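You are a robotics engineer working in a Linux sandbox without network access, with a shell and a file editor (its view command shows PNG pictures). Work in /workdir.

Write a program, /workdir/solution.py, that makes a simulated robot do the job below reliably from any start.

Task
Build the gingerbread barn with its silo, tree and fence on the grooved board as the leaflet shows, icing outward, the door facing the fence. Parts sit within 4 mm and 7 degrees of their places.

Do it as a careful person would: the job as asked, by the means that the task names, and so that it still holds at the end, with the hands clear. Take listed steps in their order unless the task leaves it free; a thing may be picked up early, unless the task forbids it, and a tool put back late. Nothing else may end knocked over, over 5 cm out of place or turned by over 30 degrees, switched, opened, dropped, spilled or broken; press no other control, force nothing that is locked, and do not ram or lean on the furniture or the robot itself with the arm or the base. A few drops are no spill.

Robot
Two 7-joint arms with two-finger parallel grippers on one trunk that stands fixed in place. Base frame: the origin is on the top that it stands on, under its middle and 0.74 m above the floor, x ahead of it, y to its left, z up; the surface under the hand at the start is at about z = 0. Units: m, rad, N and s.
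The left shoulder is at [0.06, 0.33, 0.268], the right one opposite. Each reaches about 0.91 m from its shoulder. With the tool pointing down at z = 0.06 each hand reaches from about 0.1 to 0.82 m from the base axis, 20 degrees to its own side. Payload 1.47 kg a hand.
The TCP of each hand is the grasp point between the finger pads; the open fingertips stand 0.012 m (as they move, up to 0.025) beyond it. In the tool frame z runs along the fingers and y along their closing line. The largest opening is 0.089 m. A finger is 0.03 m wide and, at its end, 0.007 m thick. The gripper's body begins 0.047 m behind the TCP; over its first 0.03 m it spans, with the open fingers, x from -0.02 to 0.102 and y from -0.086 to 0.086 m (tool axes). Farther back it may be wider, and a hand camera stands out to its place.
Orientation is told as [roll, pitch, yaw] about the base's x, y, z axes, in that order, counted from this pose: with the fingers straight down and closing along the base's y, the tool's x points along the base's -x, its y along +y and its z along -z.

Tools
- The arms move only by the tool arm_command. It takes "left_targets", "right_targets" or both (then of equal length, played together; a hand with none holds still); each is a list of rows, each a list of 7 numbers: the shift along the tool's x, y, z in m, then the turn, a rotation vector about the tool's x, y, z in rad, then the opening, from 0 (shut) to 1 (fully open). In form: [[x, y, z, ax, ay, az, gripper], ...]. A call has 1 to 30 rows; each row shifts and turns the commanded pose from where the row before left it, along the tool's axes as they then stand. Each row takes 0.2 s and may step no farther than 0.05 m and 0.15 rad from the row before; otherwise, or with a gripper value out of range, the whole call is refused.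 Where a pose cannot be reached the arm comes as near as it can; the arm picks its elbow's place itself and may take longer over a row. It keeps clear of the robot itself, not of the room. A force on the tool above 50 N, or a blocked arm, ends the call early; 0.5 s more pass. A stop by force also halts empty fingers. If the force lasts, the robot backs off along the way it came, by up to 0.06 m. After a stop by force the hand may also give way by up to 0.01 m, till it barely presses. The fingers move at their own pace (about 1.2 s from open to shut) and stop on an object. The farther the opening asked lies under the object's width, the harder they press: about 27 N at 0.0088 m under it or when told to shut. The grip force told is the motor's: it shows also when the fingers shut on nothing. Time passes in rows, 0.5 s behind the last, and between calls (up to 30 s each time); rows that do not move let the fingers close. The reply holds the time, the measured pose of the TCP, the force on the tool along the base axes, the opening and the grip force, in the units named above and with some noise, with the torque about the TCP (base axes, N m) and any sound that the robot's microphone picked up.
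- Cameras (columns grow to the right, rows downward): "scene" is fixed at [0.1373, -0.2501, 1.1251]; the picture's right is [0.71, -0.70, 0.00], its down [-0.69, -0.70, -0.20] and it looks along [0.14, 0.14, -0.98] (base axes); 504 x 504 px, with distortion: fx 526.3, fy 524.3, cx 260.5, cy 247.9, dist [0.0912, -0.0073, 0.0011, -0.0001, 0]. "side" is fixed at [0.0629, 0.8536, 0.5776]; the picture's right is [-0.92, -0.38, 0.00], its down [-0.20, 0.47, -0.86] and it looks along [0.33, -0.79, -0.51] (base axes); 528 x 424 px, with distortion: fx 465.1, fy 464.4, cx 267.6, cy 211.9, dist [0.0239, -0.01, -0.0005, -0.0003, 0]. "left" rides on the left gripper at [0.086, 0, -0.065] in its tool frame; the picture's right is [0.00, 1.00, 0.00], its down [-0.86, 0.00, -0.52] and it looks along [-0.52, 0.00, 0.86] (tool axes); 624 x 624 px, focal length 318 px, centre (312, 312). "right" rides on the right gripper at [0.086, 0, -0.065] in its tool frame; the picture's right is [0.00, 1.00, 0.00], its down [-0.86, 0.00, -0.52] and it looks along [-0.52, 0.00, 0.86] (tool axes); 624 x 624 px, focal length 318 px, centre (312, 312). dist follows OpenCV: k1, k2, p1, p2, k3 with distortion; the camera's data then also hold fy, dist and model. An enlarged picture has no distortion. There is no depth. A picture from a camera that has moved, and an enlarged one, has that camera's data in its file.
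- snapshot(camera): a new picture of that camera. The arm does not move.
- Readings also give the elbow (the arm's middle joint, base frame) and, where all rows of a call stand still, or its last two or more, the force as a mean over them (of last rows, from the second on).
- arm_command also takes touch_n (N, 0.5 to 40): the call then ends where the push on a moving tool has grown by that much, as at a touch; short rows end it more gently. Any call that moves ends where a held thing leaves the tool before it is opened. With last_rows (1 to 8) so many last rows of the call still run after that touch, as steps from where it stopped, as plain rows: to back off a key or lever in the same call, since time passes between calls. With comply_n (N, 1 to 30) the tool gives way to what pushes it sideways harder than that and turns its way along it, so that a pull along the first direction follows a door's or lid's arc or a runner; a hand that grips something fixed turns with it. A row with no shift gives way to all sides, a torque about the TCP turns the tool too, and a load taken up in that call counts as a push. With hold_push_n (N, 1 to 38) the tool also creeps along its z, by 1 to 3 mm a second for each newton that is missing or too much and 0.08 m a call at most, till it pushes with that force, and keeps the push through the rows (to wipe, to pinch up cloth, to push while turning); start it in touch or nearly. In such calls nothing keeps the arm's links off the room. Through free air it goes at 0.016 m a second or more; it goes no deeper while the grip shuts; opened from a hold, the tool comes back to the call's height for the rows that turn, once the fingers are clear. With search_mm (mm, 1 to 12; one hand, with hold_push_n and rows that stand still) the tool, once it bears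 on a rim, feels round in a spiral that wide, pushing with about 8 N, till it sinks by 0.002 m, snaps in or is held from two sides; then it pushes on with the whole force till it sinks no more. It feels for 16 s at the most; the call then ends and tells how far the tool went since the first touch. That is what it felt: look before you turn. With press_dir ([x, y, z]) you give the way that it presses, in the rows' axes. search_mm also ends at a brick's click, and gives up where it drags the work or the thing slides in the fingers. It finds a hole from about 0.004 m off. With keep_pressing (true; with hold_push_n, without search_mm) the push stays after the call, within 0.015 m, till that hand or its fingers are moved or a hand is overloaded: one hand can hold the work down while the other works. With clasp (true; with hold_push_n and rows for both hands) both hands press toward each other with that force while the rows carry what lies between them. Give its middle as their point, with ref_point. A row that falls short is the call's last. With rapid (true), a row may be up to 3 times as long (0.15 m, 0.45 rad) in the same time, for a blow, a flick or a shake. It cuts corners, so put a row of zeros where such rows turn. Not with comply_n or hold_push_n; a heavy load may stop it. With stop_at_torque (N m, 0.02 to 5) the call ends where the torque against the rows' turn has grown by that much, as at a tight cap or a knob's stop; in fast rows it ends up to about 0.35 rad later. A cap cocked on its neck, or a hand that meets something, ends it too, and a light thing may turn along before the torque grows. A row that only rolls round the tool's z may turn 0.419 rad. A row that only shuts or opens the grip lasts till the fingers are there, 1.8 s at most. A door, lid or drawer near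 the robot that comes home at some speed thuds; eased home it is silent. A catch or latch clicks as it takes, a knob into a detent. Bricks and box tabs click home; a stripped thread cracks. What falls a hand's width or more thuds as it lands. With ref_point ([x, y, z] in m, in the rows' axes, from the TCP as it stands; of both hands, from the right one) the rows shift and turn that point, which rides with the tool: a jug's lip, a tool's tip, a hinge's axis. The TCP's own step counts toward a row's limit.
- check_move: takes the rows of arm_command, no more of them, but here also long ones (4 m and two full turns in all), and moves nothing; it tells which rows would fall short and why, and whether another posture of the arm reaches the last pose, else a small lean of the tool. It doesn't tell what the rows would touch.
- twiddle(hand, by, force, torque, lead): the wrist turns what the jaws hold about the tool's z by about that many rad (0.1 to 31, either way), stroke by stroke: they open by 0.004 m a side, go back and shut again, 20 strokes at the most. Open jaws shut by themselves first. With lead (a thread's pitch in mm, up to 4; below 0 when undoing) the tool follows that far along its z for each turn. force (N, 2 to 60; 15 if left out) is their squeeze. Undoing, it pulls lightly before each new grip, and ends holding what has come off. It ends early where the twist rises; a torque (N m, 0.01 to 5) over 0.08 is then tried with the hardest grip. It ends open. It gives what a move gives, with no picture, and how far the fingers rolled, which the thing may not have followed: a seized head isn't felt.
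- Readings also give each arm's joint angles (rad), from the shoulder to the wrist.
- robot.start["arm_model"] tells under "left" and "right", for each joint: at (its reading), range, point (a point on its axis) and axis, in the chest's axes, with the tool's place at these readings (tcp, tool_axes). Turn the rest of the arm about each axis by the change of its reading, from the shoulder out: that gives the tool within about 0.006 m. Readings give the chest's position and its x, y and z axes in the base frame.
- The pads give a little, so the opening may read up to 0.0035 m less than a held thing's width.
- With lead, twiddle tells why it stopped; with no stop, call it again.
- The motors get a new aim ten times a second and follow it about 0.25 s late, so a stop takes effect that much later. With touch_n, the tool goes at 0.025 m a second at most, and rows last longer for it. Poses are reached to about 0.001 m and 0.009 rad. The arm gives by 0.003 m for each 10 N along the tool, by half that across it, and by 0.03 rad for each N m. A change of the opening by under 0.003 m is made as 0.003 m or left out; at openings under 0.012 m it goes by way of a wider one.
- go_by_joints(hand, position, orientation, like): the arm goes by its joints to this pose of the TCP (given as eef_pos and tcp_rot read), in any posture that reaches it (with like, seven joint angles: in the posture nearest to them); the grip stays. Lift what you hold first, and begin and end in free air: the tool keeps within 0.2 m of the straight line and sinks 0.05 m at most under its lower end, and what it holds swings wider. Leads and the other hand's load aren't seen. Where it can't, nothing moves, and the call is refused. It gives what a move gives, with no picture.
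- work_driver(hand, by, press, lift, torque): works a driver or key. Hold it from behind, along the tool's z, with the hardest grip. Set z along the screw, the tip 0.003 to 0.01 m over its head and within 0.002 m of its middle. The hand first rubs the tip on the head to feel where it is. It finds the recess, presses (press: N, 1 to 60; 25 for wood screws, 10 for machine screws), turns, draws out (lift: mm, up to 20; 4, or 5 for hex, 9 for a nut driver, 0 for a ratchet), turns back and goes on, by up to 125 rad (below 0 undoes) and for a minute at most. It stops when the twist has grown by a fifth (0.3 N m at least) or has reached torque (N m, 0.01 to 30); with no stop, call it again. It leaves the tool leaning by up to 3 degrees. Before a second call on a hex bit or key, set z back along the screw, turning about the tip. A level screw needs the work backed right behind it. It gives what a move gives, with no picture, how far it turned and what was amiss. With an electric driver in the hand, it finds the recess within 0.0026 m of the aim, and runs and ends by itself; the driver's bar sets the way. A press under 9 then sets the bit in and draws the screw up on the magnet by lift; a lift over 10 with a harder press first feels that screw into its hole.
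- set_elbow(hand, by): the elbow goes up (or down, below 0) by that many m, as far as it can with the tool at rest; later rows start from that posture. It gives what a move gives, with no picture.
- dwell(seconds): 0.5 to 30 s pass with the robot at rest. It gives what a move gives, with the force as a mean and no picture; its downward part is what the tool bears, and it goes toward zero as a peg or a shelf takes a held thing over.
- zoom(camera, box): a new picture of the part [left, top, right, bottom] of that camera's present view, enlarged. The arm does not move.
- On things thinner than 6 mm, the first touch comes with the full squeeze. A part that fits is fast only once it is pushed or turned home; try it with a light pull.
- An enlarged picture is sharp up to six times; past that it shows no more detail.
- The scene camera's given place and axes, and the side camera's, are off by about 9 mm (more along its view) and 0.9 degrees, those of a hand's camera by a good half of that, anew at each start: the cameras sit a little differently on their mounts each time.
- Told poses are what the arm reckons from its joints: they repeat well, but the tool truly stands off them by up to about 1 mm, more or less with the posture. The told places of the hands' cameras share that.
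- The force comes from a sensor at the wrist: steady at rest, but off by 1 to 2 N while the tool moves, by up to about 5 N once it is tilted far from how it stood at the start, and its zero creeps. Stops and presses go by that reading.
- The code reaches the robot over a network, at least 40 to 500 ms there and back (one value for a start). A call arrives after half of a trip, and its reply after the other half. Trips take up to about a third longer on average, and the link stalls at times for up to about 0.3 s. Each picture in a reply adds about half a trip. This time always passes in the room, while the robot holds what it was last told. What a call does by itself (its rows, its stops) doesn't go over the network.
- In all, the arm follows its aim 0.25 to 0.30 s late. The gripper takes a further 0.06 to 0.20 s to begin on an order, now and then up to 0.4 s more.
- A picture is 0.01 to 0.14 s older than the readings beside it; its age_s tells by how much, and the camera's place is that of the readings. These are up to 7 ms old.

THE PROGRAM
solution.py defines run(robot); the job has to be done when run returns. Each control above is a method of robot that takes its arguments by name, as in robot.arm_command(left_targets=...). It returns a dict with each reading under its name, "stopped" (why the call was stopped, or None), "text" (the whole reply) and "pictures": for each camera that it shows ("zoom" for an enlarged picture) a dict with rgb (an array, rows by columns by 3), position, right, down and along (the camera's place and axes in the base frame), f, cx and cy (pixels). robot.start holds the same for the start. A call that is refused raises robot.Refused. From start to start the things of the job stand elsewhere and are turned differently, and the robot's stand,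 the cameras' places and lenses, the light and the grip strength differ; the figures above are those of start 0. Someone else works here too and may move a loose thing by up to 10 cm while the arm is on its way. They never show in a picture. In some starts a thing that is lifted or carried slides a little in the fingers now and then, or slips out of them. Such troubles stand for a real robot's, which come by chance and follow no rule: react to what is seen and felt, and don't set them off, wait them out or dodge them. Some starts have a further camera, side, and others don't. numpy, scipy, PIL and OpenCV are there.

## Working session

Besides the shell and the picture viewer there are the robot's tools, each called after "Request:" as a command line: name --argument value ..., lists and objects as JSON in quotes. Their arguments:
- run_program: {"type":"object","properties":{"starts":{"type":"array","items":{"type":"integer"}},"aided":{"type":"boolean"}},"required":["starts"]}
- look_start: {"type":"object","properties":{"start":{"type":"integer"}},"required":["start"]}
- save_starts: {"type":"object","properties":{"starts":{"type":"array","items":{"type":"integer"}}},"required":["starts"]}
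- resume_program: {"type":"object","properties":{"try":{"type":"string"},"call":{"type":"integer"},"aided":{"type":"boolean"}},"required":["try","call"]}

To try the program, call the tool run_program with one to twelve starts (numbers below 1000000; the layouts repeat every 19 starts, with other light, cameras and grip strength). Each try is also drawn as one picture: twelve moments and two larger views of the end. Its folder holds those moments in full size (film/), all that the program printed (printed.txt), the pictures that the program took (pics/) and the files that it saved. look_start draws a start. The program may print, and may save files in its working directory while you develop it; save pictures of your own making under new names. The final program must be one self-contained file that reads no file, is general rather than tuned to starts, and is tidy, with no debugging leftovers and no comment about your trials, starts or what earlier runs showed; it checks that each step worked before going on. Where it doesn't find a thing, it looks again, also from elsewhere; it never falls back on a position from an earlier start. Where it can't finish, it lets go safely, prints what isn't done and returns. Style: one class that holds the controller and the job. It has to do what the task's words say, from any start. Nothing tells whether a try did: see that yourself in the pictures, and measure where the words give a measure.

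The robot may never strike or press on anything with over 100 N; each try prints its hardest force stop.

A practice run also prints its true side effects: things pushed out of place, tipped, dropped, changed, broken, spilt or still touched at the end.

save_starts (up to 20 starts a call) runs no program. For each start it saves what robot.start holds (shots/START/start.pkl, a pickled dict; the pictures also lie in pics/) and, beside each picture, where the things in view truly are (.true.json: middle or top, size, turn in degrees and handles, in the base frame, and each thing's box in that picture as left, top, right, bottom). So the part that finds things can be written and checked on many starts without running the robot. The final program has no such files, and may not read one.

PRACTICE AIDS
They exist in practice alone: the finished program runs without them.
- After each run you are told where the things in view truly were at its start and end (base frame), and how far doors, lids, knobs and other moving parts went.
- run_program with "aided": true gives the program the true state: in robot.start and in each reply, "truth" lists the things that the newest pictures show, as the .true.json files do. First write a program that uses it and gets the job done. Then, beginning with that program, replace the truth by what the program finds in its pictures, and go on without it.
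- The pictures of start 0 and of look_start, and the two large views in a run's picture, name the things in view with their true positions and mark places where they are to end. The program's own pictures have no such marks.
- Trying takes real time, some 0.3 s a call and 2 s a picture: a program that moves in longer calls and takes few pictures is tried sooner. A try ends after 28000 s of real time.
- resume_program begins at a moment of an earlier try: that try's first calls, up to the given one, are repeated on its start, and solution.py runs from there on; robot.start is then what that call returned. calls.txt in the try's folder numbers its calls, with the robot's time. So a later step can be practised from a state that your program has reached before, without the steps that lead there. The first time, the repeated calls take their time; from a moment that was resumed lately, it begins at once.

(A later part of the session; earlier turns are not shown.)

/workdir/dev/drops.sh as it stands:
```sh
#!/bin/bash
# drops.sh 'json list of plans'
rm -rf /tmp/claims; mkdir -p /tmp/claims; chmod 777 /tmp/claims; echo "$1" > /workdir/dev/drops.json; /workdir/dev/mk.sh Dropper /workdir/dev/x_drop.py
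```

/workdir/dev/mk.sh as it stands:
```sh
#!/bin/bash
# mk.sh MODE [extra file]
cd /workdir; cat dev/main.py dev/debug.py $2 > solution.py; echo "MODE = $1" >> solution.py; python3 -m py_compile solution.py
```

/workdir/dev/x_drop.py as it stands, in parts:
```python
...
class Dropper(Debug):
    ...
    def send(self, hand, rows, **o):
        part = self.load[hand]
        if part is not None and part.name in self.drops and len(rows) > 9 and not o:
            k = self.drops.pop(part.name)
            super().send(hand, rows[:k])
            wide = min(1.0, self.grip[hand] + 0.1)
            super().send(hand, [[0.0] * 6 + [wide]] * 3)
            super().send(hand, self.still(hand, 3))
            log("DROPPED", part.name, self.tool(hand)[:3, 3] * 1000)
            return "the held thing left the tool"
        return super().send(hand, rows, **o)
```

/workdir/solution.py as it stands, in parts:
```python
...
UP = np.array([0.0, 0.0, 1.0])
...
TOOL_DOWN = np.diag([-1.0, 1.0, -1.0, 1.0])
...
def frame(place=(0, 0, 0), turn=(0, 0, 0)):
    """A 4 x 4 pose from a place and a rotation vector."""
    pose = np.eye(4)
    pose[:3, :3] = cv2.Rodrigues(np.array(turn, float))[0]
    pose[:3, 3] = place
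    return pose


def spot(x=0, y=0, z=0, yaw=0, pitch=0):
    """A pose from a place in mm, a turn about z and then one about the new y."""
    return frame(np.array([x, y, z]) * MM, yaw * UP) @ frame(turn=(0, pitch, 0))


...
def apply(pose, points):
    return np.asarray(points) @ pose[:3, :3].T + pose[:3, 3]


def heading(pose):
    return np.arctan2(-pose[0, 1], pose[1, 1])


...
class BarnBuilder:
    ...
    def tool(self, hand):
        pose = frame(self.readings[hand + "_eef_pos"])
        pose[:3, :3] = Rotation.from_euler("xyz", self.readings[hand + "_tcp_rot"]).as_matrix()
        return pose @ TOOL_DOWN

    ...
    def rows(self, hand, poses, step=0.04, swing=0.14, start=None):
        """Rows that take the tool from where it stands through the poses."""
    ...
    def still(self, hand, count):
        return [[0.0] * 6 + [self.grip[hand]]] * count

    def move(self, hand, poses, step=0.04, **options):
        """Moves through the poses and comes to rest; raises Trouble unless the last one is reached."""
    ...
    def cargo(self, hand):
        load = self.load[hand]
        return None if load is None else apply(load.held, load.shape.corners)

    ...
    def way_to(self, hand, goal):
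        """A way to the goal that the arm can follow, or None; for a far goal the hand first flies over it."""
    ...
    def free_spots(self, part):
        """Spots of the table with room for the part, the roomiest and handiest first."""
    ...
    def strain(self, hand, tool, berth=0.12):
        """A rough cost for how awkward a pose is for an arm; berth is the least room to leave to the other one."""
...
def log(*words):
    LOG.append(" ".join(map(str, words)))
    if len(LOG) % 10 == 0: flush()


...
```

```bash
cd /workdir; sed -n 1290,1549p dev/main.py
```

```text
            if self.look_at_load(hand, seat) and len(heights) > 2 and seat.base is self.board:
                break
            if norm(turn_of(over() @ inv(self.tool(hand))) * (0.3, 0.3, 1)) > 0.004:
                self.move(hand, [frame(0.006 * out) @ over() @ frame(turn=(0.03, 0, 0)), frame(0.006 * out) @ over(),
                                 over()])
                self.look_at_load(hand, seat)
            stops = [(seat.depth + 0.007, 0.003), (seat.depth + 0.002, 0.002), (seat.depth - 0.003, 0.0006)]
            stops += [(0.016, 0.003)] * (seat.depth > 0.03) + [(0.002, 0.0007)] * bool(lead.any()) + [(-0.009, 0.001)]
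            rows, last = [], self.tool(hand)
            for height, step in stops:
                rows += self.rows(hand, [level_goal(height, aside)], step, start=last)
                last = level_goal(height, aside)
            stopped = self.send(hand, rows, touch_n=2)
            height = (self.tool(hand)[:3, 3] - level_goal(0)[:3, 3]) @ out
            self.note("lowered", part.name, len(heights), bool(stopped), height * 1000, aside,
                      (self.tool(hand)[:3, 3] - level_goal(0)[:3, 3]) @ self.where(seat)[:3, :3])
            if stopped and (seat.base is None or height < min(0.005, seat.depth / 2 + 5e-4)):
                part.pose, part.base, part.lost = self.where(seat), seat.base, False
                part.seat = seat if seat.base is self.board else None
                return True
            heights.append(height)
            self.move(hand, [frame(out * (seat.depth + 0.014 - height)) @ self.tool(hand)])
        return False

    def release(self, hand, away=UP):
        self.set_opening(hand, self.load[hand].grasp.width + 8)
        self.load[hand] = None
        clear = frame(away * 0.03) @ self.tool(hand)
        self.move(hand, [clear, frame(0.04 * UP) @ clear], 0.015)

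    def set_down(self, hand):
        """Empties a hand after a setback: at a station if it can, else on a free spot of the table."""
        part = self.load[hand]
        self.lose(part, self.tool(hand))
        if not self.holding(hand):
            self.load[hand] = None
            return
        stations = self.stations(part, part.grasp.rough)
        costs = [self.efforts(part, self.where(s), [part.grasp], False)[HANDS.index(hand), 0]
                 + norm(turn_of(self.where(s) @ inv(self.tool(hand) @ part.held))) for s in stations]
        for cost, station in sorted(zip(costs, stations), key=lambda pair: pair[0])[:6]:
            if cost < 50 and part.refusals < 2 and self.way_to(hand, self.hover(self.where(station) @ inv(part.held), station)):
                part.refusals += 1
                if self.place(hand, station):
                    return self.release(hand)
        for place in self.free_spots(part):
            goal = frame(turn=heading(self.tool(hand)) * UP) @ TOOL_DOWN
            goal[:3, 3] = place[:3, 3] + (0.03 - apply(goal, self.cargo(hand))[:, 2].min()) * UP
            way = self.way_to(hand, goal)
            if way:
                self.move(hand, way)
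                self.send(hand, self.rows(hand, [frame(-0.04 * UP) @ goal], 0.002), touch_n=2)
                self.lose(part, goal)
                return self.release(hand)
        raise Trouble(f"the {part.name} cannot be set down")

    def sits(self, part, seat):
        """Whether the part is well within what is allowed of this seat."""
        error = inv(self.where(seat)) @ part.pose
        axis = {"silo": 2, "dome": 2, "stick": 1}.get(part.kind)
        angle = norm(turn_of(error)) if axis is None else np.arccos(np.clip(error[axis, axis], -1, 1))
        return norm(apply(error, part.shape.middle) - part.shape.middle) < 0.0035 and angle < 6 * DEG

    def inspect(self, views, part):
        """Measures a part in its seat; one that is not there is to be put in again."""
        if not self.in_sight(views, part):
            return
        plate = part.kind in (*PLATES, "fence")
        pose, support = part.pose, 0
        for lean, slack in [(0, 1)] + [(lean, 1) for lean in (-0.07, 0.07, -0.14, 0.14) if plate] + [(0, 8)]:
            if support < 0.6:
                spread = [*np.multiply([0.001, 0.001, 0.0005, 0.02, 0.005, 0.02], slack), 0.1 if plate else 1e-4]
                found = self.fit(views, part, part.pose @ frame(turn=(lean, 0, 0)), spread, 0.003 + slack * MM)
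                pose, support = found if found[1] > support + 0.1 * (lean != 0 or slack > 1) else (pose, support)
        error = inv(self.where(part.seat)) @ pose
        self.note("inspect", part.name, support, error[:3, 3], turn_of(error))
        part.pose = pose if support > 0.5 else part.pose
        if support < 0.3:
            self.lose(part, part.pose)
        elif not self.sits(part, part.seat):
            part.seat = None

    def audit(self):
        """Inspects what is built from all round, but for the parts that others cover."""
        views = self.close_ups(np.vstack([self.corners(t) for t in self.things if t.seat or t is self.board]),
                               heading(self.board.pose) + np.array([-100, 20, 140]) * DEG, 0.33)
        if not views:
            raise Trouble("the board cannot be looked at")
        self.refine(views, self.board, 0.003)
        for part in [t for name in ORDER[::-1] for t in self.things if t.name == name and t.seat]:
            if not any(other.seat for other in self.things if other.kind == COVERS.get(part.kind)):
                self.inspect(views, part)

    def install(self, part):
        """Brings a part to its seat, by way of stations where it must."""
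        stays = []
        for _ in range(9):
            if part.kind in ("gable", "wall", "fence") and not part.read and abs(part.pose[2, 1]) < 0.5:
                self.read_icing(self.close_ups(self.corners(part), heading(part.pose) + np.array([90, -90]) * DEG), part)
                if not part.read:
                    part.lost = True
                    raise Trouble(f"the icing of the {part.name} does not show")
            stays.append(part.pose)
            option = self.plan(part, stays)
            self.pick(option.hand, part, option.grasp)
            if not self.place(option.hand, option.seat):
                self.set_down(option.hand)
                if part.lost:
                    raise Trouble(f"the {part.name} does not go in")
                stays.clear()
                continue
            part.tried.pop()
            self.release(option.hand, unit(self.hover(np.eye(4), option.seat)[:3, 3]))
            if part.seat:
                view = self.look(option.hand, np.vstack([self.corners(part), apply(part.pose, [(0, 0, -0.02)])]), 0.02)
                self.trim(view, part.seat)
                self.inspect([view], part)
                if part.seat or part.lost:
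                    return
                stays.clear()
        raise Trouble(f"the {part.name} does not get to its place")

    def overview(self, swing):
        """Pictures of the whole table: from both hands, high up and all round, and from the fixed camera."""
        views = []
        for hand in HANDS:
            self.climb(hand)
            self.set_opening(hand, 18)
        for hand in HANDS:
            self.make_room(hand)
            for azimuth, radius, wrist in LOOKOUTS:
                if self.fly(hand, SIDES[hand] * (azimuth + swing) * DEG, radius, 0.47,
                            SIDES[hand] * (wrist - 2 * swing) % 360 * DEG):
                    views.append(self.look(hand))
        height, width = self.robot.start["pictures"]["scene"]["rgb"].shape[:2]
        picture = self.robot.zoom(camera="scene", box=[0, 0, width, height])["pictures"]["zoom"]
        pose = frame(picture["position"])
        pose[:3, :3] = np.c_[picture["right"], picture["down"], picture["along"]]
        return views + [self.make_view("scene", picture, pose)]

    def still_there(self, views, thing):
        maps = [self.evidence(view, thing) for view in views]
        chosen = self.clearest(views, maps, thing.shape, thing.pose, 2)
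        support = self.fit(chosen, thing, thing.pose, [0.002, 0.002, 3e-4, 0.002, 0.002, 0.02, 1e-4], 0.004)[1]
        self.note("still there", thing.name, support)
        return support > (0.2 if thing.kind == "roof" else 0.35)

    def follow(self, views, holder):
        """Finds the board or a holder anew if it was moved; what stands on it goes along."""
        old = holder.pose
        if old is not None and not self.still_there(views, holder):
            holder.pose = None
            new = holder.pose if self.find(views, holder) else old
            holder.pose = old
            if holder is self.board:
                self.calibrated.clear()
            self.shift(holder, new @ spot(yaw=np.pi * (holder is not self.board and new[:3, 0] @ old[:3, 0] < 0)))

    def seek(self, views, thing):
        """Looks for a thing whose place is not known; a part that has come to lie in a seat is left there."""
        thing.read, thing.name = False, thing.kind
        if not thing.lost and self.find(views, thing) or thing.kind in ORDER and self.track_down(views, thing):
            thing.lost = False
            if thing is self.next_part():
                thing.seat = next((seat for seat in self.seats(thing) if self.sits(thing, seat)), None)
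                thing.base = self.board if thing.seat else thing.base

    def survey(self):
        """Looks over the table, again from elsewhere if need be, till it is known where every thing of the kit is."""
        holders = [t for t in self.things if t.kind in HOLDERS.values()]
        parts = self.things[1 + len(holders):]
        for swing in (0, 14, -8):
            views = self.overview(swing)
            self.follow(views, self.board)
            if self.board.pose is None and not self.find(views, self.board):
                continue
            for hand in sorted(set(HANDS) - self.calibrated):
                self.carve(views)
                self.calibrate(hand)
            for view in views[:-1]:
                view.pose = view.tool @ self.mount[view.hand]
            seen = self.fit(views[-1:], self.board, self.board.pose, [0.02, 0.02] + [1e-4] * 3 + [0.03, 1e-4], 0.025)[0]
            views[-1].pose = self.board.pose @ inv(seen) @ views[-1].pose
            for holder in holders:
                self.follow(views, holder)
                if holder.pose is None:
                    self.find(views, holder)
            if any(part.seat for part in parts):
                self.audit()
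            for part in parts:
                if part.pose is not None and not part.seat and (part.lost or not self.still_there(views, part)):
                    self.lose(part, part.pose)
            near = []
            if any(part.pose is None and not part.lost and HOLDERS.get(part.kind) == "rack" for part in parts):
                for rack in [t for t in holders if t.kind == "rack" and t.pose is not None]:
                    near += self.close_ups(apply(rack.pose, np.vstack(block(-50, 50, -65, 65, 0, 95)) * MM),
                                           heading(rack.pose) + np.array([90, -90]) * DEG)
            for part in [part for part in parts if part.pose is None]:
                self.seek(views + near, part)
            for part in parts:
                if part.pose is not None and part.base and not part.read and part.kind in ("gable", "wall", "fence"):
                    self.read_icing(near, part)
            self.carve(views)
            if all(thing.pose is not None for thing in self.things):
                self.fixtures = (self.heights > 0.04) | (norm(CELLS - MAST, axis=2) < 0.13)
                return
        raise Trouble("the " + ", ".join(t.name for t in self.things if t.pose is None) + " cannot be found")

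    # ------------------------------------------------------------------ the job

    def pending(self):
        """The parts that are not in their places yet, in the leaflet's order."""
        return [t for name in ORDER for t in self.things if t.name == name and not t.seat]

    def next_part(self):
        return next(iter(self.pending()), None)

    def empty_hands(self):
        for hand in HANDS:
            if self.load[hand] is not None:
                self.set_down(hand)

    def assemble(self):
        """Puts the parts in one by one; looks the work over before the roof and the stick go on and at the end."""
        for _ in range(len(KIT)):
            part = self.next_part()
            if part is not None:
                self.install(part)
            following = self.next_part()
            if following is None or following.kind == COVERS.get(part.kind) != "dome":
                self.audit()
            for part in self.pending():
                if part.lost:
                    raise Trouble(f"the {part.name} did not stay in its place")
            if not self.pending():
                return
        raise Trouble("parts keep leaving their places")

    def attempt(self, *steps):
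        """Does the steps in turn; tells whether all of them went well, and prints why not."""
        try:
            for step in steps:
                step()
        except (Trouble, self.robot.Refused, ValueError) as trouble:
            print(f"Setback: {trouble}.")
            self.note("TROUBLE", trouble)
            return False
        return True

    def build(self):
        done = any(self.attempt(self.empty_hands, self.survey, self.assemble) for _ in range(SETBACKS))
        any(self.attempt(self.empty_hands) for _ in range(2))
        for hand in HANDS:
            self.attempt(lambda: self.park(hand))
        missing = ", ".join(part.name for part in self.pending()) or "the last look at the work"
        print("The barn is built." if done else f"Not done: {missing}.")


def run(robot):
    BarnBuilder(robot).build()
```

```bash
cd /workdir; sed -n 745,795p dev/main.py; cat dev/p.sh; cat dev/ed.py; cat dev/drylie.py
```

```text
    def guesses(self, views, maps, shape, heights, attitudes, barred):
        """Poses of a shape in the cells where the evidence for it stands out most, but for the barred ones."""
        places = np.array([np.dstack([CELLS, np.full(MAP_SIZE, height)]) for height in heights])
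        values = np.array([self.pixel_values(view, image, places) for view, image in zip(views, maps)])
        hits = np.maximum(values, -0.3).sum(0) / ((values != 0).sum(0) + 3)
        around = uniform_filter(hits, (1, *[int(3 * shape.radius / MAP_CELL)] * 2), mode="nearest")
        hits -= 2 * np.maximum(around, 0) + 2 * barred
        places = places[hits >= min(0.4 * hits.max(), hits.max())]
        places = places[::1 + len(places) * len(attitudes) // 4000]
        return [frame(place) @ attitude @ frame(-shape.middle) for place in places for attitude in attitudes]

    def hunt(self, views, maps, shape, poses, sway, crowd=3):
        """Jiggles the likeliest poses, at most crowd of them to a place, toward more evidence; gives the best first."""
        poses, seeds = np.array(poses), []
        batches = np.array_split(poses, 1 + len(poses) // 250)
        poses = poses[np.argsort(-np.concatenate([self.gather(views, maps, shape, batch) for batch in batches]))]
        while len(poses) and len(seeds) < 9:
            seeds.append(poses[0])
            poses = poses[norm(poses[:, :3] - seeds[-1][:3], axis=1) @ (1, 1, 1, 25) > 1]
            middles = [group[:, :3] @ np.append(shape.middle, 1) for group in (poses, np.array(seeds))]
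            poses = poses[(norm(middles[0][:, None] - middles[1], axis=2) < 0.06).sum(1) < crowd]
        seeds, random = np.array(seeds), np.random.default_rng(0)
        for scale in np.geomspace(1, 0.08, 16):
            steps = random.normal(size=(len(seeds), 24, 6)) * sway * scale
            steps[:, 0] = 0
            tries = np.array([[frame(middle + step[:3], step[3:]) @ frame(-middle) @ seed for step in row]
                              for seed, middle, row in zip(seeds, seeds[:, :3] @ np.append(shape.middle, 1), steps)])
            scores = self.gather(views, maps, shape, tries.reshape(-1, 4, 4)).reshape(len(seeds), -1)
            seeds, best = tries[np.arange(len(seeds)), scores.argmax(1)], scores.max(1)
        self.note("hunted", best.max())
        return [seeds[i] for i in np.argsort(-best) if best[i] > max(0.05, 0.5 * best.max())]

    def clearest(self, views, maps, shape, pose, count):
        """The hands' views in which a shape at this pose shows best."""
        merits = [bool(view.hand) * self.gather([view], [image], shape, pose[None])[0]
                  * view.f / norm(view.pose[:3, 3] - pose[:3, 3]) for view, image in zip(views, maps)]
        return [views[i] for i in np.argsort(merits)[::-1][:count]]

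    def find(self, views, thing):
        """Looks for a thing that stands upright on the table or in its holder; tells whether its outline was found."""
        shape, maps = thing.shape, [self.evidence(view, thing) for view in views]
        if thing.kind in HOLDERS:
            candidates = [(self.where(home), home.base) for home in self.stations(thing)[::2]]
        else:
            poses = self.guesses(views, maps, shape, [shape.middle[2]], [spot(yaw=k * 30 * DEG) for k in range(6)],
                                 (norm(CELLS - MAST, axis=2) < 0.2) * (shape.paint == "blue"))
            poses = self.hunt(views, maps, shape, poses, [0.008, 0.008, 0, 0, 0, 0.25], 2)
            candidates = [(pose @ spot(yaw=turn), None) for pose in poses for turn in (0, np.pi)[:1 + (thing is self.board)]]
        best = 0.35 if shape.paint in ("blue", "white") else 0.2
        spread = [0.01, 0.01, 0.0003, 0.02 if thing.kind in PLATES else 0.002, 0.002, 0.1, 1e-4]
#!/bin/bash
# p.sh RUN [grep pattern] [width]
sed 's/  */ /g' /workdir/runs/$1/log.txt | cut -c1-${3:-150} | grep -E "${2:-.}"
"""Small helpers for editing dev/main.py."""
P='/workdir/dev/main.py'
class S: s=open(P).read()
def sub(a,b,new):
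    i=S.s.index(a); j=S.s.index(b,i+1); S.s=S.s[:i]+new+S.s[j:]
def rep(a,new):
    assert S.s.count(a)==1,(S.s.count(a),a); S.s=S.s.replace(a,new)
def save():
    compile(S.s,P,'exec'); open(P,'w').write(S.s); print(S.s.count('\n'),'lines')
"""Dry run for parts that lie flat at random free spots. usage: kinds count"""
import sys
kinds,count=sys.argv[1].split(','),int(sys.argv[2]); sys.argv=sys.argv[:1]
exec(open('/workdir/dev/dry.py').read().split("for n in map(int")[0])
for kind in kinds:
  for k in range(count):
    rng=np.random.default_rng(k); n=int(rng.integers(19))
    b=Dry(Fake(n)); b.out=[]; b.looks=0; t0=time.time(); from_truth(b,things(n))
    for t in b.things: t.read=True
    part=[t for t in b.things if t.name.endswith(kind)][k%2 if kind in('gable','wall','roof') else 0]
    for name in ORDER[:ORDER.index(part.name)]:
        for t in b.things:
            if t.name==name: t.seat=b.seats(t)[0]; t.pose=b.where(t.seat); t.base=b.board
    home=part.pose[:2,3]
    for _ in range(500):
        att=spot(yaw=rng.uniform(0,7))@frame(turn=(rng.choice([-1,1])*np.pi/2,0,0)) if kind not in('stick','roof') else spot(yaw=rng.uniform(0,7),pitch=np.pi*(kind=='roof'))
        if kind=='silo': att=max([att@spot(yaw=a*DEG) for a in range(360)],key=lambda p:p[2,0])
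        p=frame((*(home+rng.normal(size=2)*0.06),0))@resting(part.shape,att)
        if b.room(part.shape,p,(part,))>0.012 and b.headroom(apply(p,part.shape.skin))>0.5: break
    part.pose,part.base=p,None
    try:
        for h in HANDS: b.climb(h)
        b.install(part)
    except Trouble as e: b.out.append('!!'+str(e))
    print(kind,k,n,apply(p,part.shape.middle)[:2],' '.join(o[5:] if o[4:5]==':' else o for o in b.out),f"({time.time()-t0:.0f}s)",flush=True)
```

```bash
cd /workdir; python3 - <<'E'
p='dev/x_drop.py'; s=open(p).read()
s=s.replace("""            k = self.drops.pop(part.name)
""","""            k = self.drops.pop(part.name)
            if k in ("flat", "back"):
                home = self.tool(hand)[:2, 3]
                for place in sorted(self.free_spots(part)[:12], key=lambda p: norm(p[:2, 3] - home)):
                    goal = frame(turn=heading(self.tool(hand)) * UP) @ TOOL_DOWN
                    goal = frame(turn=(goal @ part.held)[:3, 0] * (0.6 if k == "flat" else -0.6)) @ goal
                    goal[:3, 3] = place[:3, 3] + (0.015 - apply(goal, self.cargo(hand))[:, 2].min()) * UP
                    way = self.strain(hand, goal) < 20 and self.way_to(hand, goal)
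                    if way: break
                self.move(hand, way)
                self.grip[hand] = 1.0
                super().send(hand, self.still(hand, 8))
                super().send(hand, self.rows(hand, [goal @ spot(z=-70)]) + self.still(hand, 2))
                log("DROPPED", part.name, self.tool(hand)[:3, 3] * 1000)
                return "the held thing left the tool"
""")
open(p,'w').write(s)
E
dev/drops.sh '[[["wall","flat"]],[["fence","flat"]],[["tree","flat"]],[["window gable","flat"]],[["silo",4]],[["stick",3]],[["fence",2]],[["tree",3]]]'; echo "SETBACKS = 3" >> solution.py; free -m
```

```text
               total        used        free      shared  buff/cache   available
Mem:            3984         381        3394          13         451        3603
Swap:              0           0           0
```

Request:
run_program --starts '[0,3,4,5,8,10,14,16]'

```text
start 0: the program ran to its end; ended at 494 s after 271 calls; force stops 0; side effects: none; picture: runs/042_start0/film.png
truly, at the start (base frame, m): grooved cake board middle [0.315, 0.054, 0.01], turned -83.0 degrees; door gable middle [0.377, 0.279, 0.055], turned -94.0 degrees; window gable middle [0.317, -0.193, 0.055], turned -96.0 degrees; gingerbread wall middle [0.325, 0.282, 0.034], turned -94.0 degrees; gingerbread roof middle [0.103, 0.193, 0.012], turned -34.0 degrees; gingerbread wall middle [0.265, -0.187, 0.034], turned -96.0 degrees; gingerbread roof middle [0.378, -0.464, 0.012], turned -71.0 degrees; peppermint stick middle [0.353, 0.419, 0.02], turned 170.0 degrees; gingerbread silo middle [0.439, -0.202, 0.043], turned -44.0 degrees; candy dome middle [0.434, -0.113, 0.015], turned -171.0 degrees; gingerbread tree middle [0.214, -0.181, 0.044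], turned -96.0 degrees; gingerbread fence middle [0.274, 0.286, 0.025], turned -94.0 degrees; gingerbread leaflet middle [0.614, 0.113, 0.133], turned -96.0 degrees; biscuit rest middle [0.265, -0.187, 0.009], turned -96.0 degrees; biscuit rest middle [0.325, 0.282, 0.009], turned -94.0 degrees; mixing bowl middle [0.585, -0.45, 0.058], turned -90.0 degrees
truly, at the end (base frame, m): grooved cake board middle [0.315, 0.054, 0.01], turned -83.0 degrees; door gable middle [0.377, 0.279, 0.055], turned -94.0 degrees; window gable middle [0.317, -0.193, 0.055], turned -96.0 degrees; gingerbread wall middle [0.325, 0.282, 0.034], turned -94.0 degrees; gingerbread roof middle [0.103, 0.193, 0.012], turned -34.0 degrees; gingerbread wall middle [0.265, -0.187, 0.034], turned -96.0 degrees; gingerbread roof middle [0.378, -0.464, 0.012], turned -71.0 degrees; peppermint stick middle [0.353, 0.419, 0.02], turned 170.0 degrees; gingerbread silo middle [0.439, -0.202, 0.043], turned -44.0 degrees; candy dome middle [0.434, -0.113, 0.015], turned -171.0 degrees; gingerbread tree middle [0.285, -0.027, 0.046], turned -83.0 degrees; gingerbread fence middle [0.274, 0.286, 0.025], turned -94.0 degrees
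drops [['tree', 'flat']]
Setback: the left hand did not arrive (the held thing left the tool).
The barn is built.
seated 1 hops 3 slides []

start 3: the program ran to its end; ended at 452 s after 233 calls; force stops 0; side effects: gb wall1 is still touched; picture: runs/042_start3/film.png
truly, at the start (base frame, m): grooved cake board middle [0.303, 0.131, 0.01], turned 171.0 degrees; door gable middle [0.295, 0.33, 0.055], turned -106.0 degrees; window gable middle [0.354, -0.079, 0.055], turned -89.0 degrees; gingerbread wall middle [0.245, 0.345, 0.034], turned -106.0 degrees; gingerbread roof middle [0.18, 0.495, 0.012], turned -68.0 degrees; gingerbread wall middle [0.302, -0.08, 0.034], turned -89.0 degrees; gingerbread roof middle [0.097, -0.185, 0.012], turned -128.0 degrees; peppermint stick middle [0.475, 0.401, 0.02], turned 170.0 degrees; gingerbread silo middle [0.103, 0.028, 0.043], turned -136.0 degrees; candy dome middle [0.439, -0.029, 0.015], turned 162.0 degrees; gingerbread tree middle [0.25, -0.081, 0.044], turned -89.0 degrees; gingerbread fence middle [0.195, 0.359, 0.025], turned -106.0 degrees; biscuit rest middle [0.302, -0.08, 0.009], turned -89.0 degrees; gingerbread leaflet middle [0.589, 0.08, 0.133], turned -92.0 degrees; biscuit rest middle [0.245, 0.345, 0.009], turned -106.0 degrees; candy rest middle [0.475, 0.401, 0.01], turned -100.0 degrees
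truly, at the end (base frame, m): grooved cake board middle [0.303, 0.131, 0.01], turned 171.0 degrees; door gable middle [0.344, 0.149, 0.057], turned 171.0 degrees; window gable middle [0.329, 0.055, 0.057], turned -9.0 degrees; gingerbread wall middle [0.245, 0.345, 0.034], turned -106.0 degrees; gingerbread roof middle [0.18, 0.495, 0.012], turned -68.0 degrees; gingerbread wall middle [0.303, -0.08, 0.054], turned -89.0 degrees; gingerbread roof middle [0.097, -0.185, 0.012], turned -128.0 degrees; peppermint stick middle [0.475, 0.401, 0.02], turned 170.0 degrees; gingerbread silo middle [0.103, 0.028, 0.043], turned -136.0 degrees; candy dome middle [0.439, -0.029, 0.015], turned 162.0 degrees; gingerbread tree middle [0.251, -0.081, 0.044], turned -89.0 degrees; gingerbread fence middle [0.195, 0.359, 0.025], turned -106.0 degrees; biscuit rest middle [0.303, -0.08, 0.009], turned -89.0 degrees; gingerbread leaflet middle [0.589, 0.08, 0.133], turned -92.0 degrees; mixing bowl middle [0.585, -0.35, 0.058], turned -90.0 degrees; biscuit rest middle [0.245, 0.345, 0.009], turned -106.0 degrees
drops [['wall', 'flat']]
EXC TypeError("'bool' object is not subscriptable")
seated 2 hops 6 slides []

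start 4: the program ran to its end; ended at 488 s after 267 calls; force stops 0; side effects: none; picture: runs/042_start4/film.png
truly, at the start (base frame, m): grooved cake board middle [0.291, 0.204, 0.01], turned 87.0 degrees; door gable middle [0.405, 0.432, 0.055], turned -96.0 degrees; window gable middle [0.286, -0.052, 0.055], turned -124.0 degrees; gingerbread wall middle [0.354, 0.437, 0.034], turned -96.0 degrees; gingerbread roof middle [0.276, 0.613, 0.012], turned -6.0 degrees; gingerbread wall middle [0.243, -0.023, 0.034], turned -124.0 degrees; gingerbread roof middle [0.366, -0.241, 0.012], turned 25.0 degrees; peppermint stick middle [0.393, 0.617, 0.02], turned -154.0 degrees; gingerbread silo middle [0.471, -0.077, 0.043], turned 55.0 degrees; candy dome middle [0.227, -0.263, 0.015], turned 147.0 degrees; gingerbread tree middle [0.199, 0.006, 0.044], turned -124.0 degrees; gingerbread fence middle [0.302, 0.442, 0.025], turned -96.0 degrees; gingerbread leaflet middle [0.609, 0.198, 0.133], turned -97.0 degrees; mixing bowl middle [0.585, -0.3, 0.058], turned -90.0 degrees; biscuit rest middle [0.243, -0.023, 0.009], turned -124.0 degrees; biscuit rest middle [0.354, 0.437, 0.009], turned -96.0 degrees
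truly, at the end (base frame, m): grooved cake board middle [0.291, 0.204, 0.01], turned 87.0 degrees; door gable middle [0.405, 0.431, 0.055], turned -96.0 degrees; window gable middle [0.286, -0.052, 0.055], turned -124.0 degrees; gingerbread wall middle [0.353, 0.437, 0.034], turned -96.0 degrees; gingerbread roof middle [0.276, 0.613, 0.012], turned -6.0 degrees; gingerbread wall middle [0.243, -0.023, 0.034], turned -124.0 degrees; gingerbread roof middle [0.366, -0.241, 0.012], turned 25.0 degrees; peppermint stick middle [0.393, 0.617, 0.02], turned -154.0 degrees; gingerbread silo middle [0.471, -0.077, 0.043], turned 55.0 degrees; candy dome middle [0.227, -0.263, 0.015], turned 147.0 degrees; gingerbread tree middle [0.199, 0.006, 0.044], turned -124.0 degrees; gingerbread fence middle [0.361, 0.163, 0.027], turned -93.0 degrees
drops [['fence', 2]]
Setback: the left hand did not arrive (the held thing left the tool).
The barn is built.
seated 1 hops 11 slides []

start 5: the program ran to its end; ended at 515 s after 260 calls; force stops 2, the hardest at 65 N; side effects: none; picture: runs/042_start5/film.png
truly, at the start (base frame, m): grooved cake board middle [0.338, 0.101, 0.01], turned -97.0 degrees; door gable middle [0.477, 0.331, 0.055], turned -88.0 degrees; window gable middle [0.352, -0.115, 0.055], turned -90.0 degrees; gingerbread wall middle [0.425, 0.329, 0.034], turned -88.0 degrees; gingerbread roof middle [0.257, 0.437, 0.012], turned 54.0 degrees; gingerbread wall middle [0.3, -0.115, 0.034], turned -90.0 degrees; gingerbread roof middle [0.45, -0.157, 0.012], turned -151.0 degrees; peppermint stick middle [0.376, 0.483, 0.02], turned 179.0 degrees; gingerbread silo middle [0.286, -0.335, 0.043], turned 111.0 degrees; candy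 dome middle [0.179, -0.029, 0.015], turned 73.0 degrees; gingerbread tree middle [0.248, -0.115, 0.044], turned -90.0 degrees; gingerbread fence middle [0.373, 0.328, 0.025], turned -88.0 degrees; biscuit rest middle [0.425, 0.329, 0.009], turned -88.0 degrees; biscuit rest middle [0.3, -0.115, 0.009], turned -90.0 degrees; candy rest middle [0.376, 0.483, 0.01], turned -91.0 degrees; gingerbread leaflet middle [0.639, 0.054, 0.133], turned -89.0 degrees
truly, at the end (base frame, m): grooved cake board middle [0.338, 0.101, 0.01], turned -97.0 degrees; door gable middle [0.477, 0.331, 0.055], turned -88.0 degrees; window gable middle [0.352, -0.115, 0.055], turned -90.0 degrees; gingerbread wall middle [0.425, 0.329, 0.034], turned -88.0 degrees; gingerbread roof middle [0.257, 0.437, 0.012], turned 54.0 degrees; gingerbread wall middle [0.3, -0.115, 0.034], turned -90.0 degrees; gingerbread roof middle [0.45, -0.157, 0.012], turned -151.0 degrees; peppermint stick middle [0.376, 0.483, 0.02], turned 179.0 degrees; gingerbread silo middle [0.343, -0.41, 0.019], turned -5.0 degrees; candy dome middle [0.179, -0.029, 0.015], turned 73.0 degrees; gingerbread tree middle [0.248, -0.115, 0.044], turned -90.0 degrees; gingerbread fence middle [0.373, 0.328, 0.025], turned -88.0 degrees
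drops [['silo', 4]]
Setback: the right hand did not arrive (the held thing left the tool).
Setback: the right hand did not arrive (stopped in row 15 (right hand): the force on the tool passed its limit at 50 N (the readings are from after the stop); the commanded pose is now the measured one).
Setback: the right hand did not arrive (stopped in row 14 (right hand): the force on the tool passed its limit at 65 N (the readings are from after the stop); the commanded pose is now the measured one).
Not done: silo.
seated 0 hops 0 slides []

start 8: the program ran to its end; ended at 594 s after 291 calls; force stops 0; side effects: none; picture: runs/042_start8/film.png
truly, at the start (base frame, m): grooved cake board middle [0.349, 0.171, 0.01], turned -7.0 degrees; door gable middle [0.326, 0.388, 0.055], turned -115.0 degrees; window gable middle [0.364, -0.081, 0.055], turned -98.0 degrees; gingerbread wall middle [0.279, 0.41, 0.034], turned -115.0 degrees; gingerbread roof middle [0.263, 0.583, 0.012], turned 148.0 degrees; gingerbread wall middle [0.313, -0.074, 0.034], turned -98.0 degrees; gingerbread roof middle [0.162, -0.237, 0.012], turned -10.0 degrees; peppermint stick middle [0.406, 0.564, 0.02], turned -163.0 degrees; gingerbread silo middle [0.515, -0.119, 0.043], turned 21.0 degrees; candy dome middle [0.432, -0.05, 0.015], turned -125.0 degrees; gingerbread tree middle [0.261, -0.066, 0.044], turned -98.0 degrees; gingerbread fence middle [0.232, 0.432, 0.025], turned -115.0 degrees; candy rest middle [0.406, 0.564, 0.01], turned -73.0 degrees; gingerbread leaflet middle [0.63, 0.153, 0.133], turned -92.0 degrees; enamel dough pan middle [0.585, 0.65, 0.038], turned -90.0 degrees; biscuit rest middle [0.313, -0.074, 0.009], turned -98.0 degrees
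truly, at the end (base frame, m): grooved cake board middle [0.349, 0.171, 0.01], turned -7.0 degrees; door gable middle [0.326, 0.388, 0.055], turned -115.0 degrees; window gable middle [0.364, -0.081, 0.055], turned -98.0 degrees; gingerbread wall middle [0.279, 0.41, 0.034], turned -115.0 degrees; gingerbread roof middle [0.263, 0.583, 0.012], turned 148.0 degrees; gingerbread wall middle [0.313, -0.074, 0.034], turned -98.0 degrees; gingerbread roof middle [0.162, -0.237, 0.012], turned -10.0 degrees; peppermint stick middle [0.406, 0.564, 0.02], turned -163.0 degrees; gingerbread silo middle [0.515, -0.119, 0.043], turned 21.0 degrees; candy dome middle [0.432, -0.05, 0.015], turned -125.0 degrees; gingerbread tree middle [0.261, -0.066, 0.044], turned -98.0 degrees; gingerbread fence middle [0.303, 0.104, 0.027], turned 173.0 degrees
drops [['fence', 'flat']]
Setback: the left hand did not arrive (the held thing left the tool).
The barn is built.
seated 1 hops 4 slides []

start 10: the program ran to its end; ended at 511 s after 228 calls; force stops 0; side effects: none; picture: runs/042_start10/film.png
truly, at the start (base frame, m): grooved cake board middle [0.405, 0.042, 0.01], turned -87.0 degrees; door gable middle [0.227, 0.181, 0.055], turned -68.0 degrees; window gable middle [0.233, -0.115, 0.055], turned -114.0 degrees; gingerbread wall middle [0.179, 0.161, 0.034], turned -68.0 degrees; gingerbread roof middle [0.273, 0.495, 0.012], turned -132.0 degrees; gingerbread wall middle [0.186, -0.094, 0.034], turned -114.0 degrees; gingerbread roof middle [0.326, -0.481, 0.012], turned 2.0 degrees; peppermint stick middle [0.394, 0.413, 0.02], turned -161.0 degrees; gingerbread silo middle [0.387, -0.253, 0.043], turned 123.0 degrees; candy dome middle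 [0.396, -0.173, 0.015], turned 44.0 degrees; gingerbread tree middle [0.138, -0.073, 0.044], turned -114.0 degrees; gingerbread fence middle [0.131, 0.142, 0.025], turned -68.0 degrees; gingerbread leaflet middle [0.629, 0.049, 0.133], turned -90.0 degrees; mixing bowl middle [0.585, -0.45, 0.058], turned -90.0 degrees; biscuit rest middle [0.186, -0.094, 0.009], turned -114.0 degrees; biscuit rest middle [0.179, 0.161, 0.009], turned -68.0 degrees
truly, at the end (base frame, m): grooved cake board middle [0.405, 0.042, 0.01], turned -87.0 degrees; door gable middle [0.227, 0.181, 0.055], turned -68.0 degrees; window gable middle [0.233, -0.115, 0.055], turned -114.0 degrees; gingerbread wall middle [0.179, 0.161, 0.034], turned -68.0 degrees; gingerbread roof middle [0.273, 0.495, 0.012], turned -132.0 degrees; gingerbread wall middle [0.186, -0.094, 0.034], turned -114.0 degrees; gingerbread roof middle [0.326, -0.481, 0.012], turned 2.0 degrees; peppermint stick middle [0.394, 0.413, 0.02], turned -161.0 degrees; gingerbread silo middle [0.387, -0.253, 0.043], turned 123.0 degrees; candy dome middle [0.396, -0.173, 0.015], turned 44.0 degrees; gingerbread tree middle [0.37, -0.035, 0.046], turned -87.0 degrees; gingerbread fence middle [0.131, 0.142, 0.025], turned -68.0 degrees
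drops [['tree', 3]]
Setback: the left hand did not arrive (the held thing left the tool).
The barn is built.
seated 1 hops 1 slides []

start 14: the program ran to its end; ended at 952 s after 468 calls; force stops 0; side effects: none; picture: runs/042_start14/film.png
truly, at the start (base frame, m): grooved cake board middle [0.252, 0.194, 0.01], turned 165.0 degrees; door gable middle [0.305, 0.414, 0.055], turned -76.0 degrees; window gable middle [0.312, -0.039, 0.055], turned -96.0 degrees; gingerbread wall middle [0.254, 0.402, 0.034], turned -76.0 degrees; gingerbread roof middle [0.144, 0.566, 0.012], turned 165.0 degrees; gingerbread wall middle [0.26, -0.034, 0.034], turned -96.0 degrees; gingerbread roof middle [0.05, -0.199, 0.012], turned -47.0 degrees; peppermint stick middle [0.308, 0.608, 0.02], turned -149.0 degrees; gingerbread silo middle [0.303, -0.185, 0.043], turned 7.0 degrees; candy dome middle [0.416, 0.002, 0.015], turned 24.0 degrees; gingerbread tree middle [0.208, -0.029, 0.044], turned -96.0 degrees; gingerbread fence middle [0.204, 0.389, 0.025], turned -76.0 degrees; mixing bowl middle [0.535, -0.3, 0.058], turned -90.0 degrees; gingerbread leaflet middle [0.554, 0.271, 0.133], turned -96.0 degrees; biscuit rest middle [0.26, -0.034, 0.009], turned -96.0 degrees; candy rest middle [0.308, 0.608, 0.01], turned -59.0 degrees
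truly, at the end (base frame, m): grooved cake board middle [0.252, 0.194, 0.01], turned 165.0 degrees; door gable middle [0.295, 0.206, 0.057], turned 165.0 degrees; window gable middle [0.27, 0.115, 0.057], turned -15.0 degrees; gingerbread wall middle [0.322, 0.149, 0.036], turned 75.0 degrees; gingerbread roof middle [0.316, 0.151, 0.092], turned -16.0 degrees; gingerbread wall middle [0.242, 0.171, 0.036], turned -106.0 degrees; gingerbread roof middle [0.248, 0.169, 0.092], turned 164.0 degrees; peppermint stick middle [0.282, 0.161, 0.113], turned -16.0 degrees; gingerbread silo middle [0.303, -0.185, 0.043], turned 7.0 degrees; candy dome middle [0.416, 0.002, 0.015], turned 24.0 degrees; gingerbread tree middle [0.208, -0.029, 0.044], turned -96.0 degrees; gingerbread fence middle [0.204, 0.389, 0.025], turned -76.0 degrees
drops [['stick', 3]]
Setback: the left hand did not arrive (the held thing left the tool).
The barn is built.
seated 7 hops 7 slides []

start 16: the program ran to its end; ended at 269 s after 147 calls; force stops 0; side effects: gb back is still touched; picture: runs/042_start16/film.png
truly, at the start (base frame, m): grooved cake board middle [0.253, 0.035, 0.01], turned 163.0 degrees; door gable middle [0.427, 0.249, 0.055], turned -83.0 degrees; window gable middle [0.357, -0.171, 0.055], turned -90.0 degrees; gingerbread wall middle [0.375, 0.243, 0.034], turned -83.0 degrees; gingerbread roof middle [0.255, 0.418, 0.012], turned 25.0 degrees; gingerbread wall middle [0.305, -0.171, 0.034], turned -90.0 degrees; gingerbread roof middle [0.292, -0.439, 0.012], turned 174.0 degrees; peppermint stick middle [0.377, 0.447, 0.02], turned -178.0 degrees; gingerbread silo middle [0.267, -0.266, 0.043], turned -97.0 degrees; candy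 dome middle [0.444, -0.136, 0.015], turned 47.0 degrees; gingerbread tree middle [0.253, -0.171, 0.044], turned -90.0 degrees; gingerbread fence middle [0.324, 0.237, 0.025], turned -83.0 degrees; biscuit rest middle [0.305, -0.171, 0.009], turned -90.0 degrees; gingerbread leaflet middle [0.62, 0.127, 0.133], turned -85.0 degrees; biscuit rest middle [0.375, 0.243, 0.009], turned -83.0 degrees; mixing bowl middle [0.585, -0.45, 0.058], turned -90.0 degrees
truly, at the end (base frame, m): grooved cake board middle [0.253, 0.035, 0.01], turned 163.0 degrees; door gable middle [0.427, 0.249, 0.055], turned -83.0 degrees; window gable middle [0.357, -0.171, 0.075], turned -90.0 degrees; gingerbread wall middle [0.375, 0.243, 0.034], turned -83.0 degrees; gingerbread roof middle [0.255, 0.418, 0.012], turned 25.0 degrees; gingerbread wall middle [0.305, -0.171, 0.034], turned -90.0 degrees; gingerbread roof middle [0.292, -0.439, 0.012], turned 174.0 degrees; peppermint stick middle [0.377, 0.447, 0.02], turned -178.0 degrees; gingerbread silo middle [0.267, -0.266, 0.043], turned -97.0 degrees; candy dome middle [0.444, -0.136, 0.015], turned 47.0 degrees; gingerbread tree middle [0.253, -0.171, 0.044], turned -90.0 degrees; gingerbread fence middle [0.324, 0.237, 0.025], turned -83.0 degrees; biscuit rest middle [0.305, -0.171, 0.009], turned -90.0 degrees; mixing bowl middle [0.585, -0.45, 0.058], turned -90.0 degrees; gingerbread leaflet middle [0.62, 0.127, 0.133], turned -85.0 degrees; biscuit rest middle [0.375, 0.243, 0.009], turned -83.0 degrees
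drops [['window gable', 'flat']]
EXC TypeError("'bool' object is not subscriptable")
seated 0 hops 0 slides []
```

```bash
cd /workdir; dev/p.sh 042_start5 "DROPPED|tracked|lies|plan|TROUBLE|stopped|refused|swivel|refine" 230 | tail -30; tail -60 runs/042_start5/calls.txt | cut -c1-160 | tail -12
```

```text
[2] swivel left [ 1.43 -0.74 -0.69 1.86 -0.46 1.86 -2.4 ] [0.07 0.5 0.51]
[127 t=255.2] plan silo right 0 1.181 15
[130 t=260.8] refine silo 0.9349 [ 0.5 0.83 -0.34] [ -0.39 -1.67 -34.44]
DROPPED silo [ 315.3 -343.4 219.7]
[139 t=274.6] TROUBLE the right hand did not arrive (the held thing left the tool)
[192 t=378.0] tracked silo 3 [0.57, 0.6, 0.58, 0.76, 0.77, 0.6, 0.78, 0.6, 0.78] [ 343.09 -411.31 20.32]
[192 t=378.0] lies silo [ 343.05 -410.62 17.93] [999.9 2.34 13.78]
[196 t=389.7] plan silo right 0 18.13 0
 [198 arm_command] stops so far: 1, the hardest at 50 N | stopped in row 15 (right hand): the force on the tool passed its limit at 50 N (the readings are from after the stop); the commanded pose is now the measured one
[198 t=394.2] TROUBLE the right hand did not arrive (stopped in row 15 (right hand): the force on the tool passed its limit at 50 N (the readings are from after the stop); the commanded pose is now the measured one)
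[250 t=493.3] tracked silo 3 [0.57, 0.58, 0.78, 0.59, 0.58, 0.77, 0.78, 0.6, 0.79] [ 342.95 -411.47 19.02]
[250 t=493.3] lies silo [ 343.11 -410.61 18.08] [999.86 -7.94 14.91]
[254 t=503.5] plan silo right 0 18.35 0
 [256 arm_command] stops so far: 2, the hardest at 65 N | stopped in row 14 (right hand): the force on the tool passed its limit at 65 N (the readings are from after the stop); the commanded pose is now the measured one
[256 t=507.9] TROUBLE the right hand did not arrive (stopped in row 14 (right hand): the force on the tool passed its limit at 65 N (the readings are from after the stop); the commanded pose is now the measured one)
249 493.3 s arm_command
250 493.5 s zoom
251 497.6 s check_move
252 501.5 s arm_command
253 503.5 s go_by_joints
254 503.7 s check_move
255 503.8 s check_move
256 507.9 s arm_command
257 508.0 s check_move
258 511.3 s arm_command
259 512.6 s arm_command
260 514.9 s go_by_joints
```

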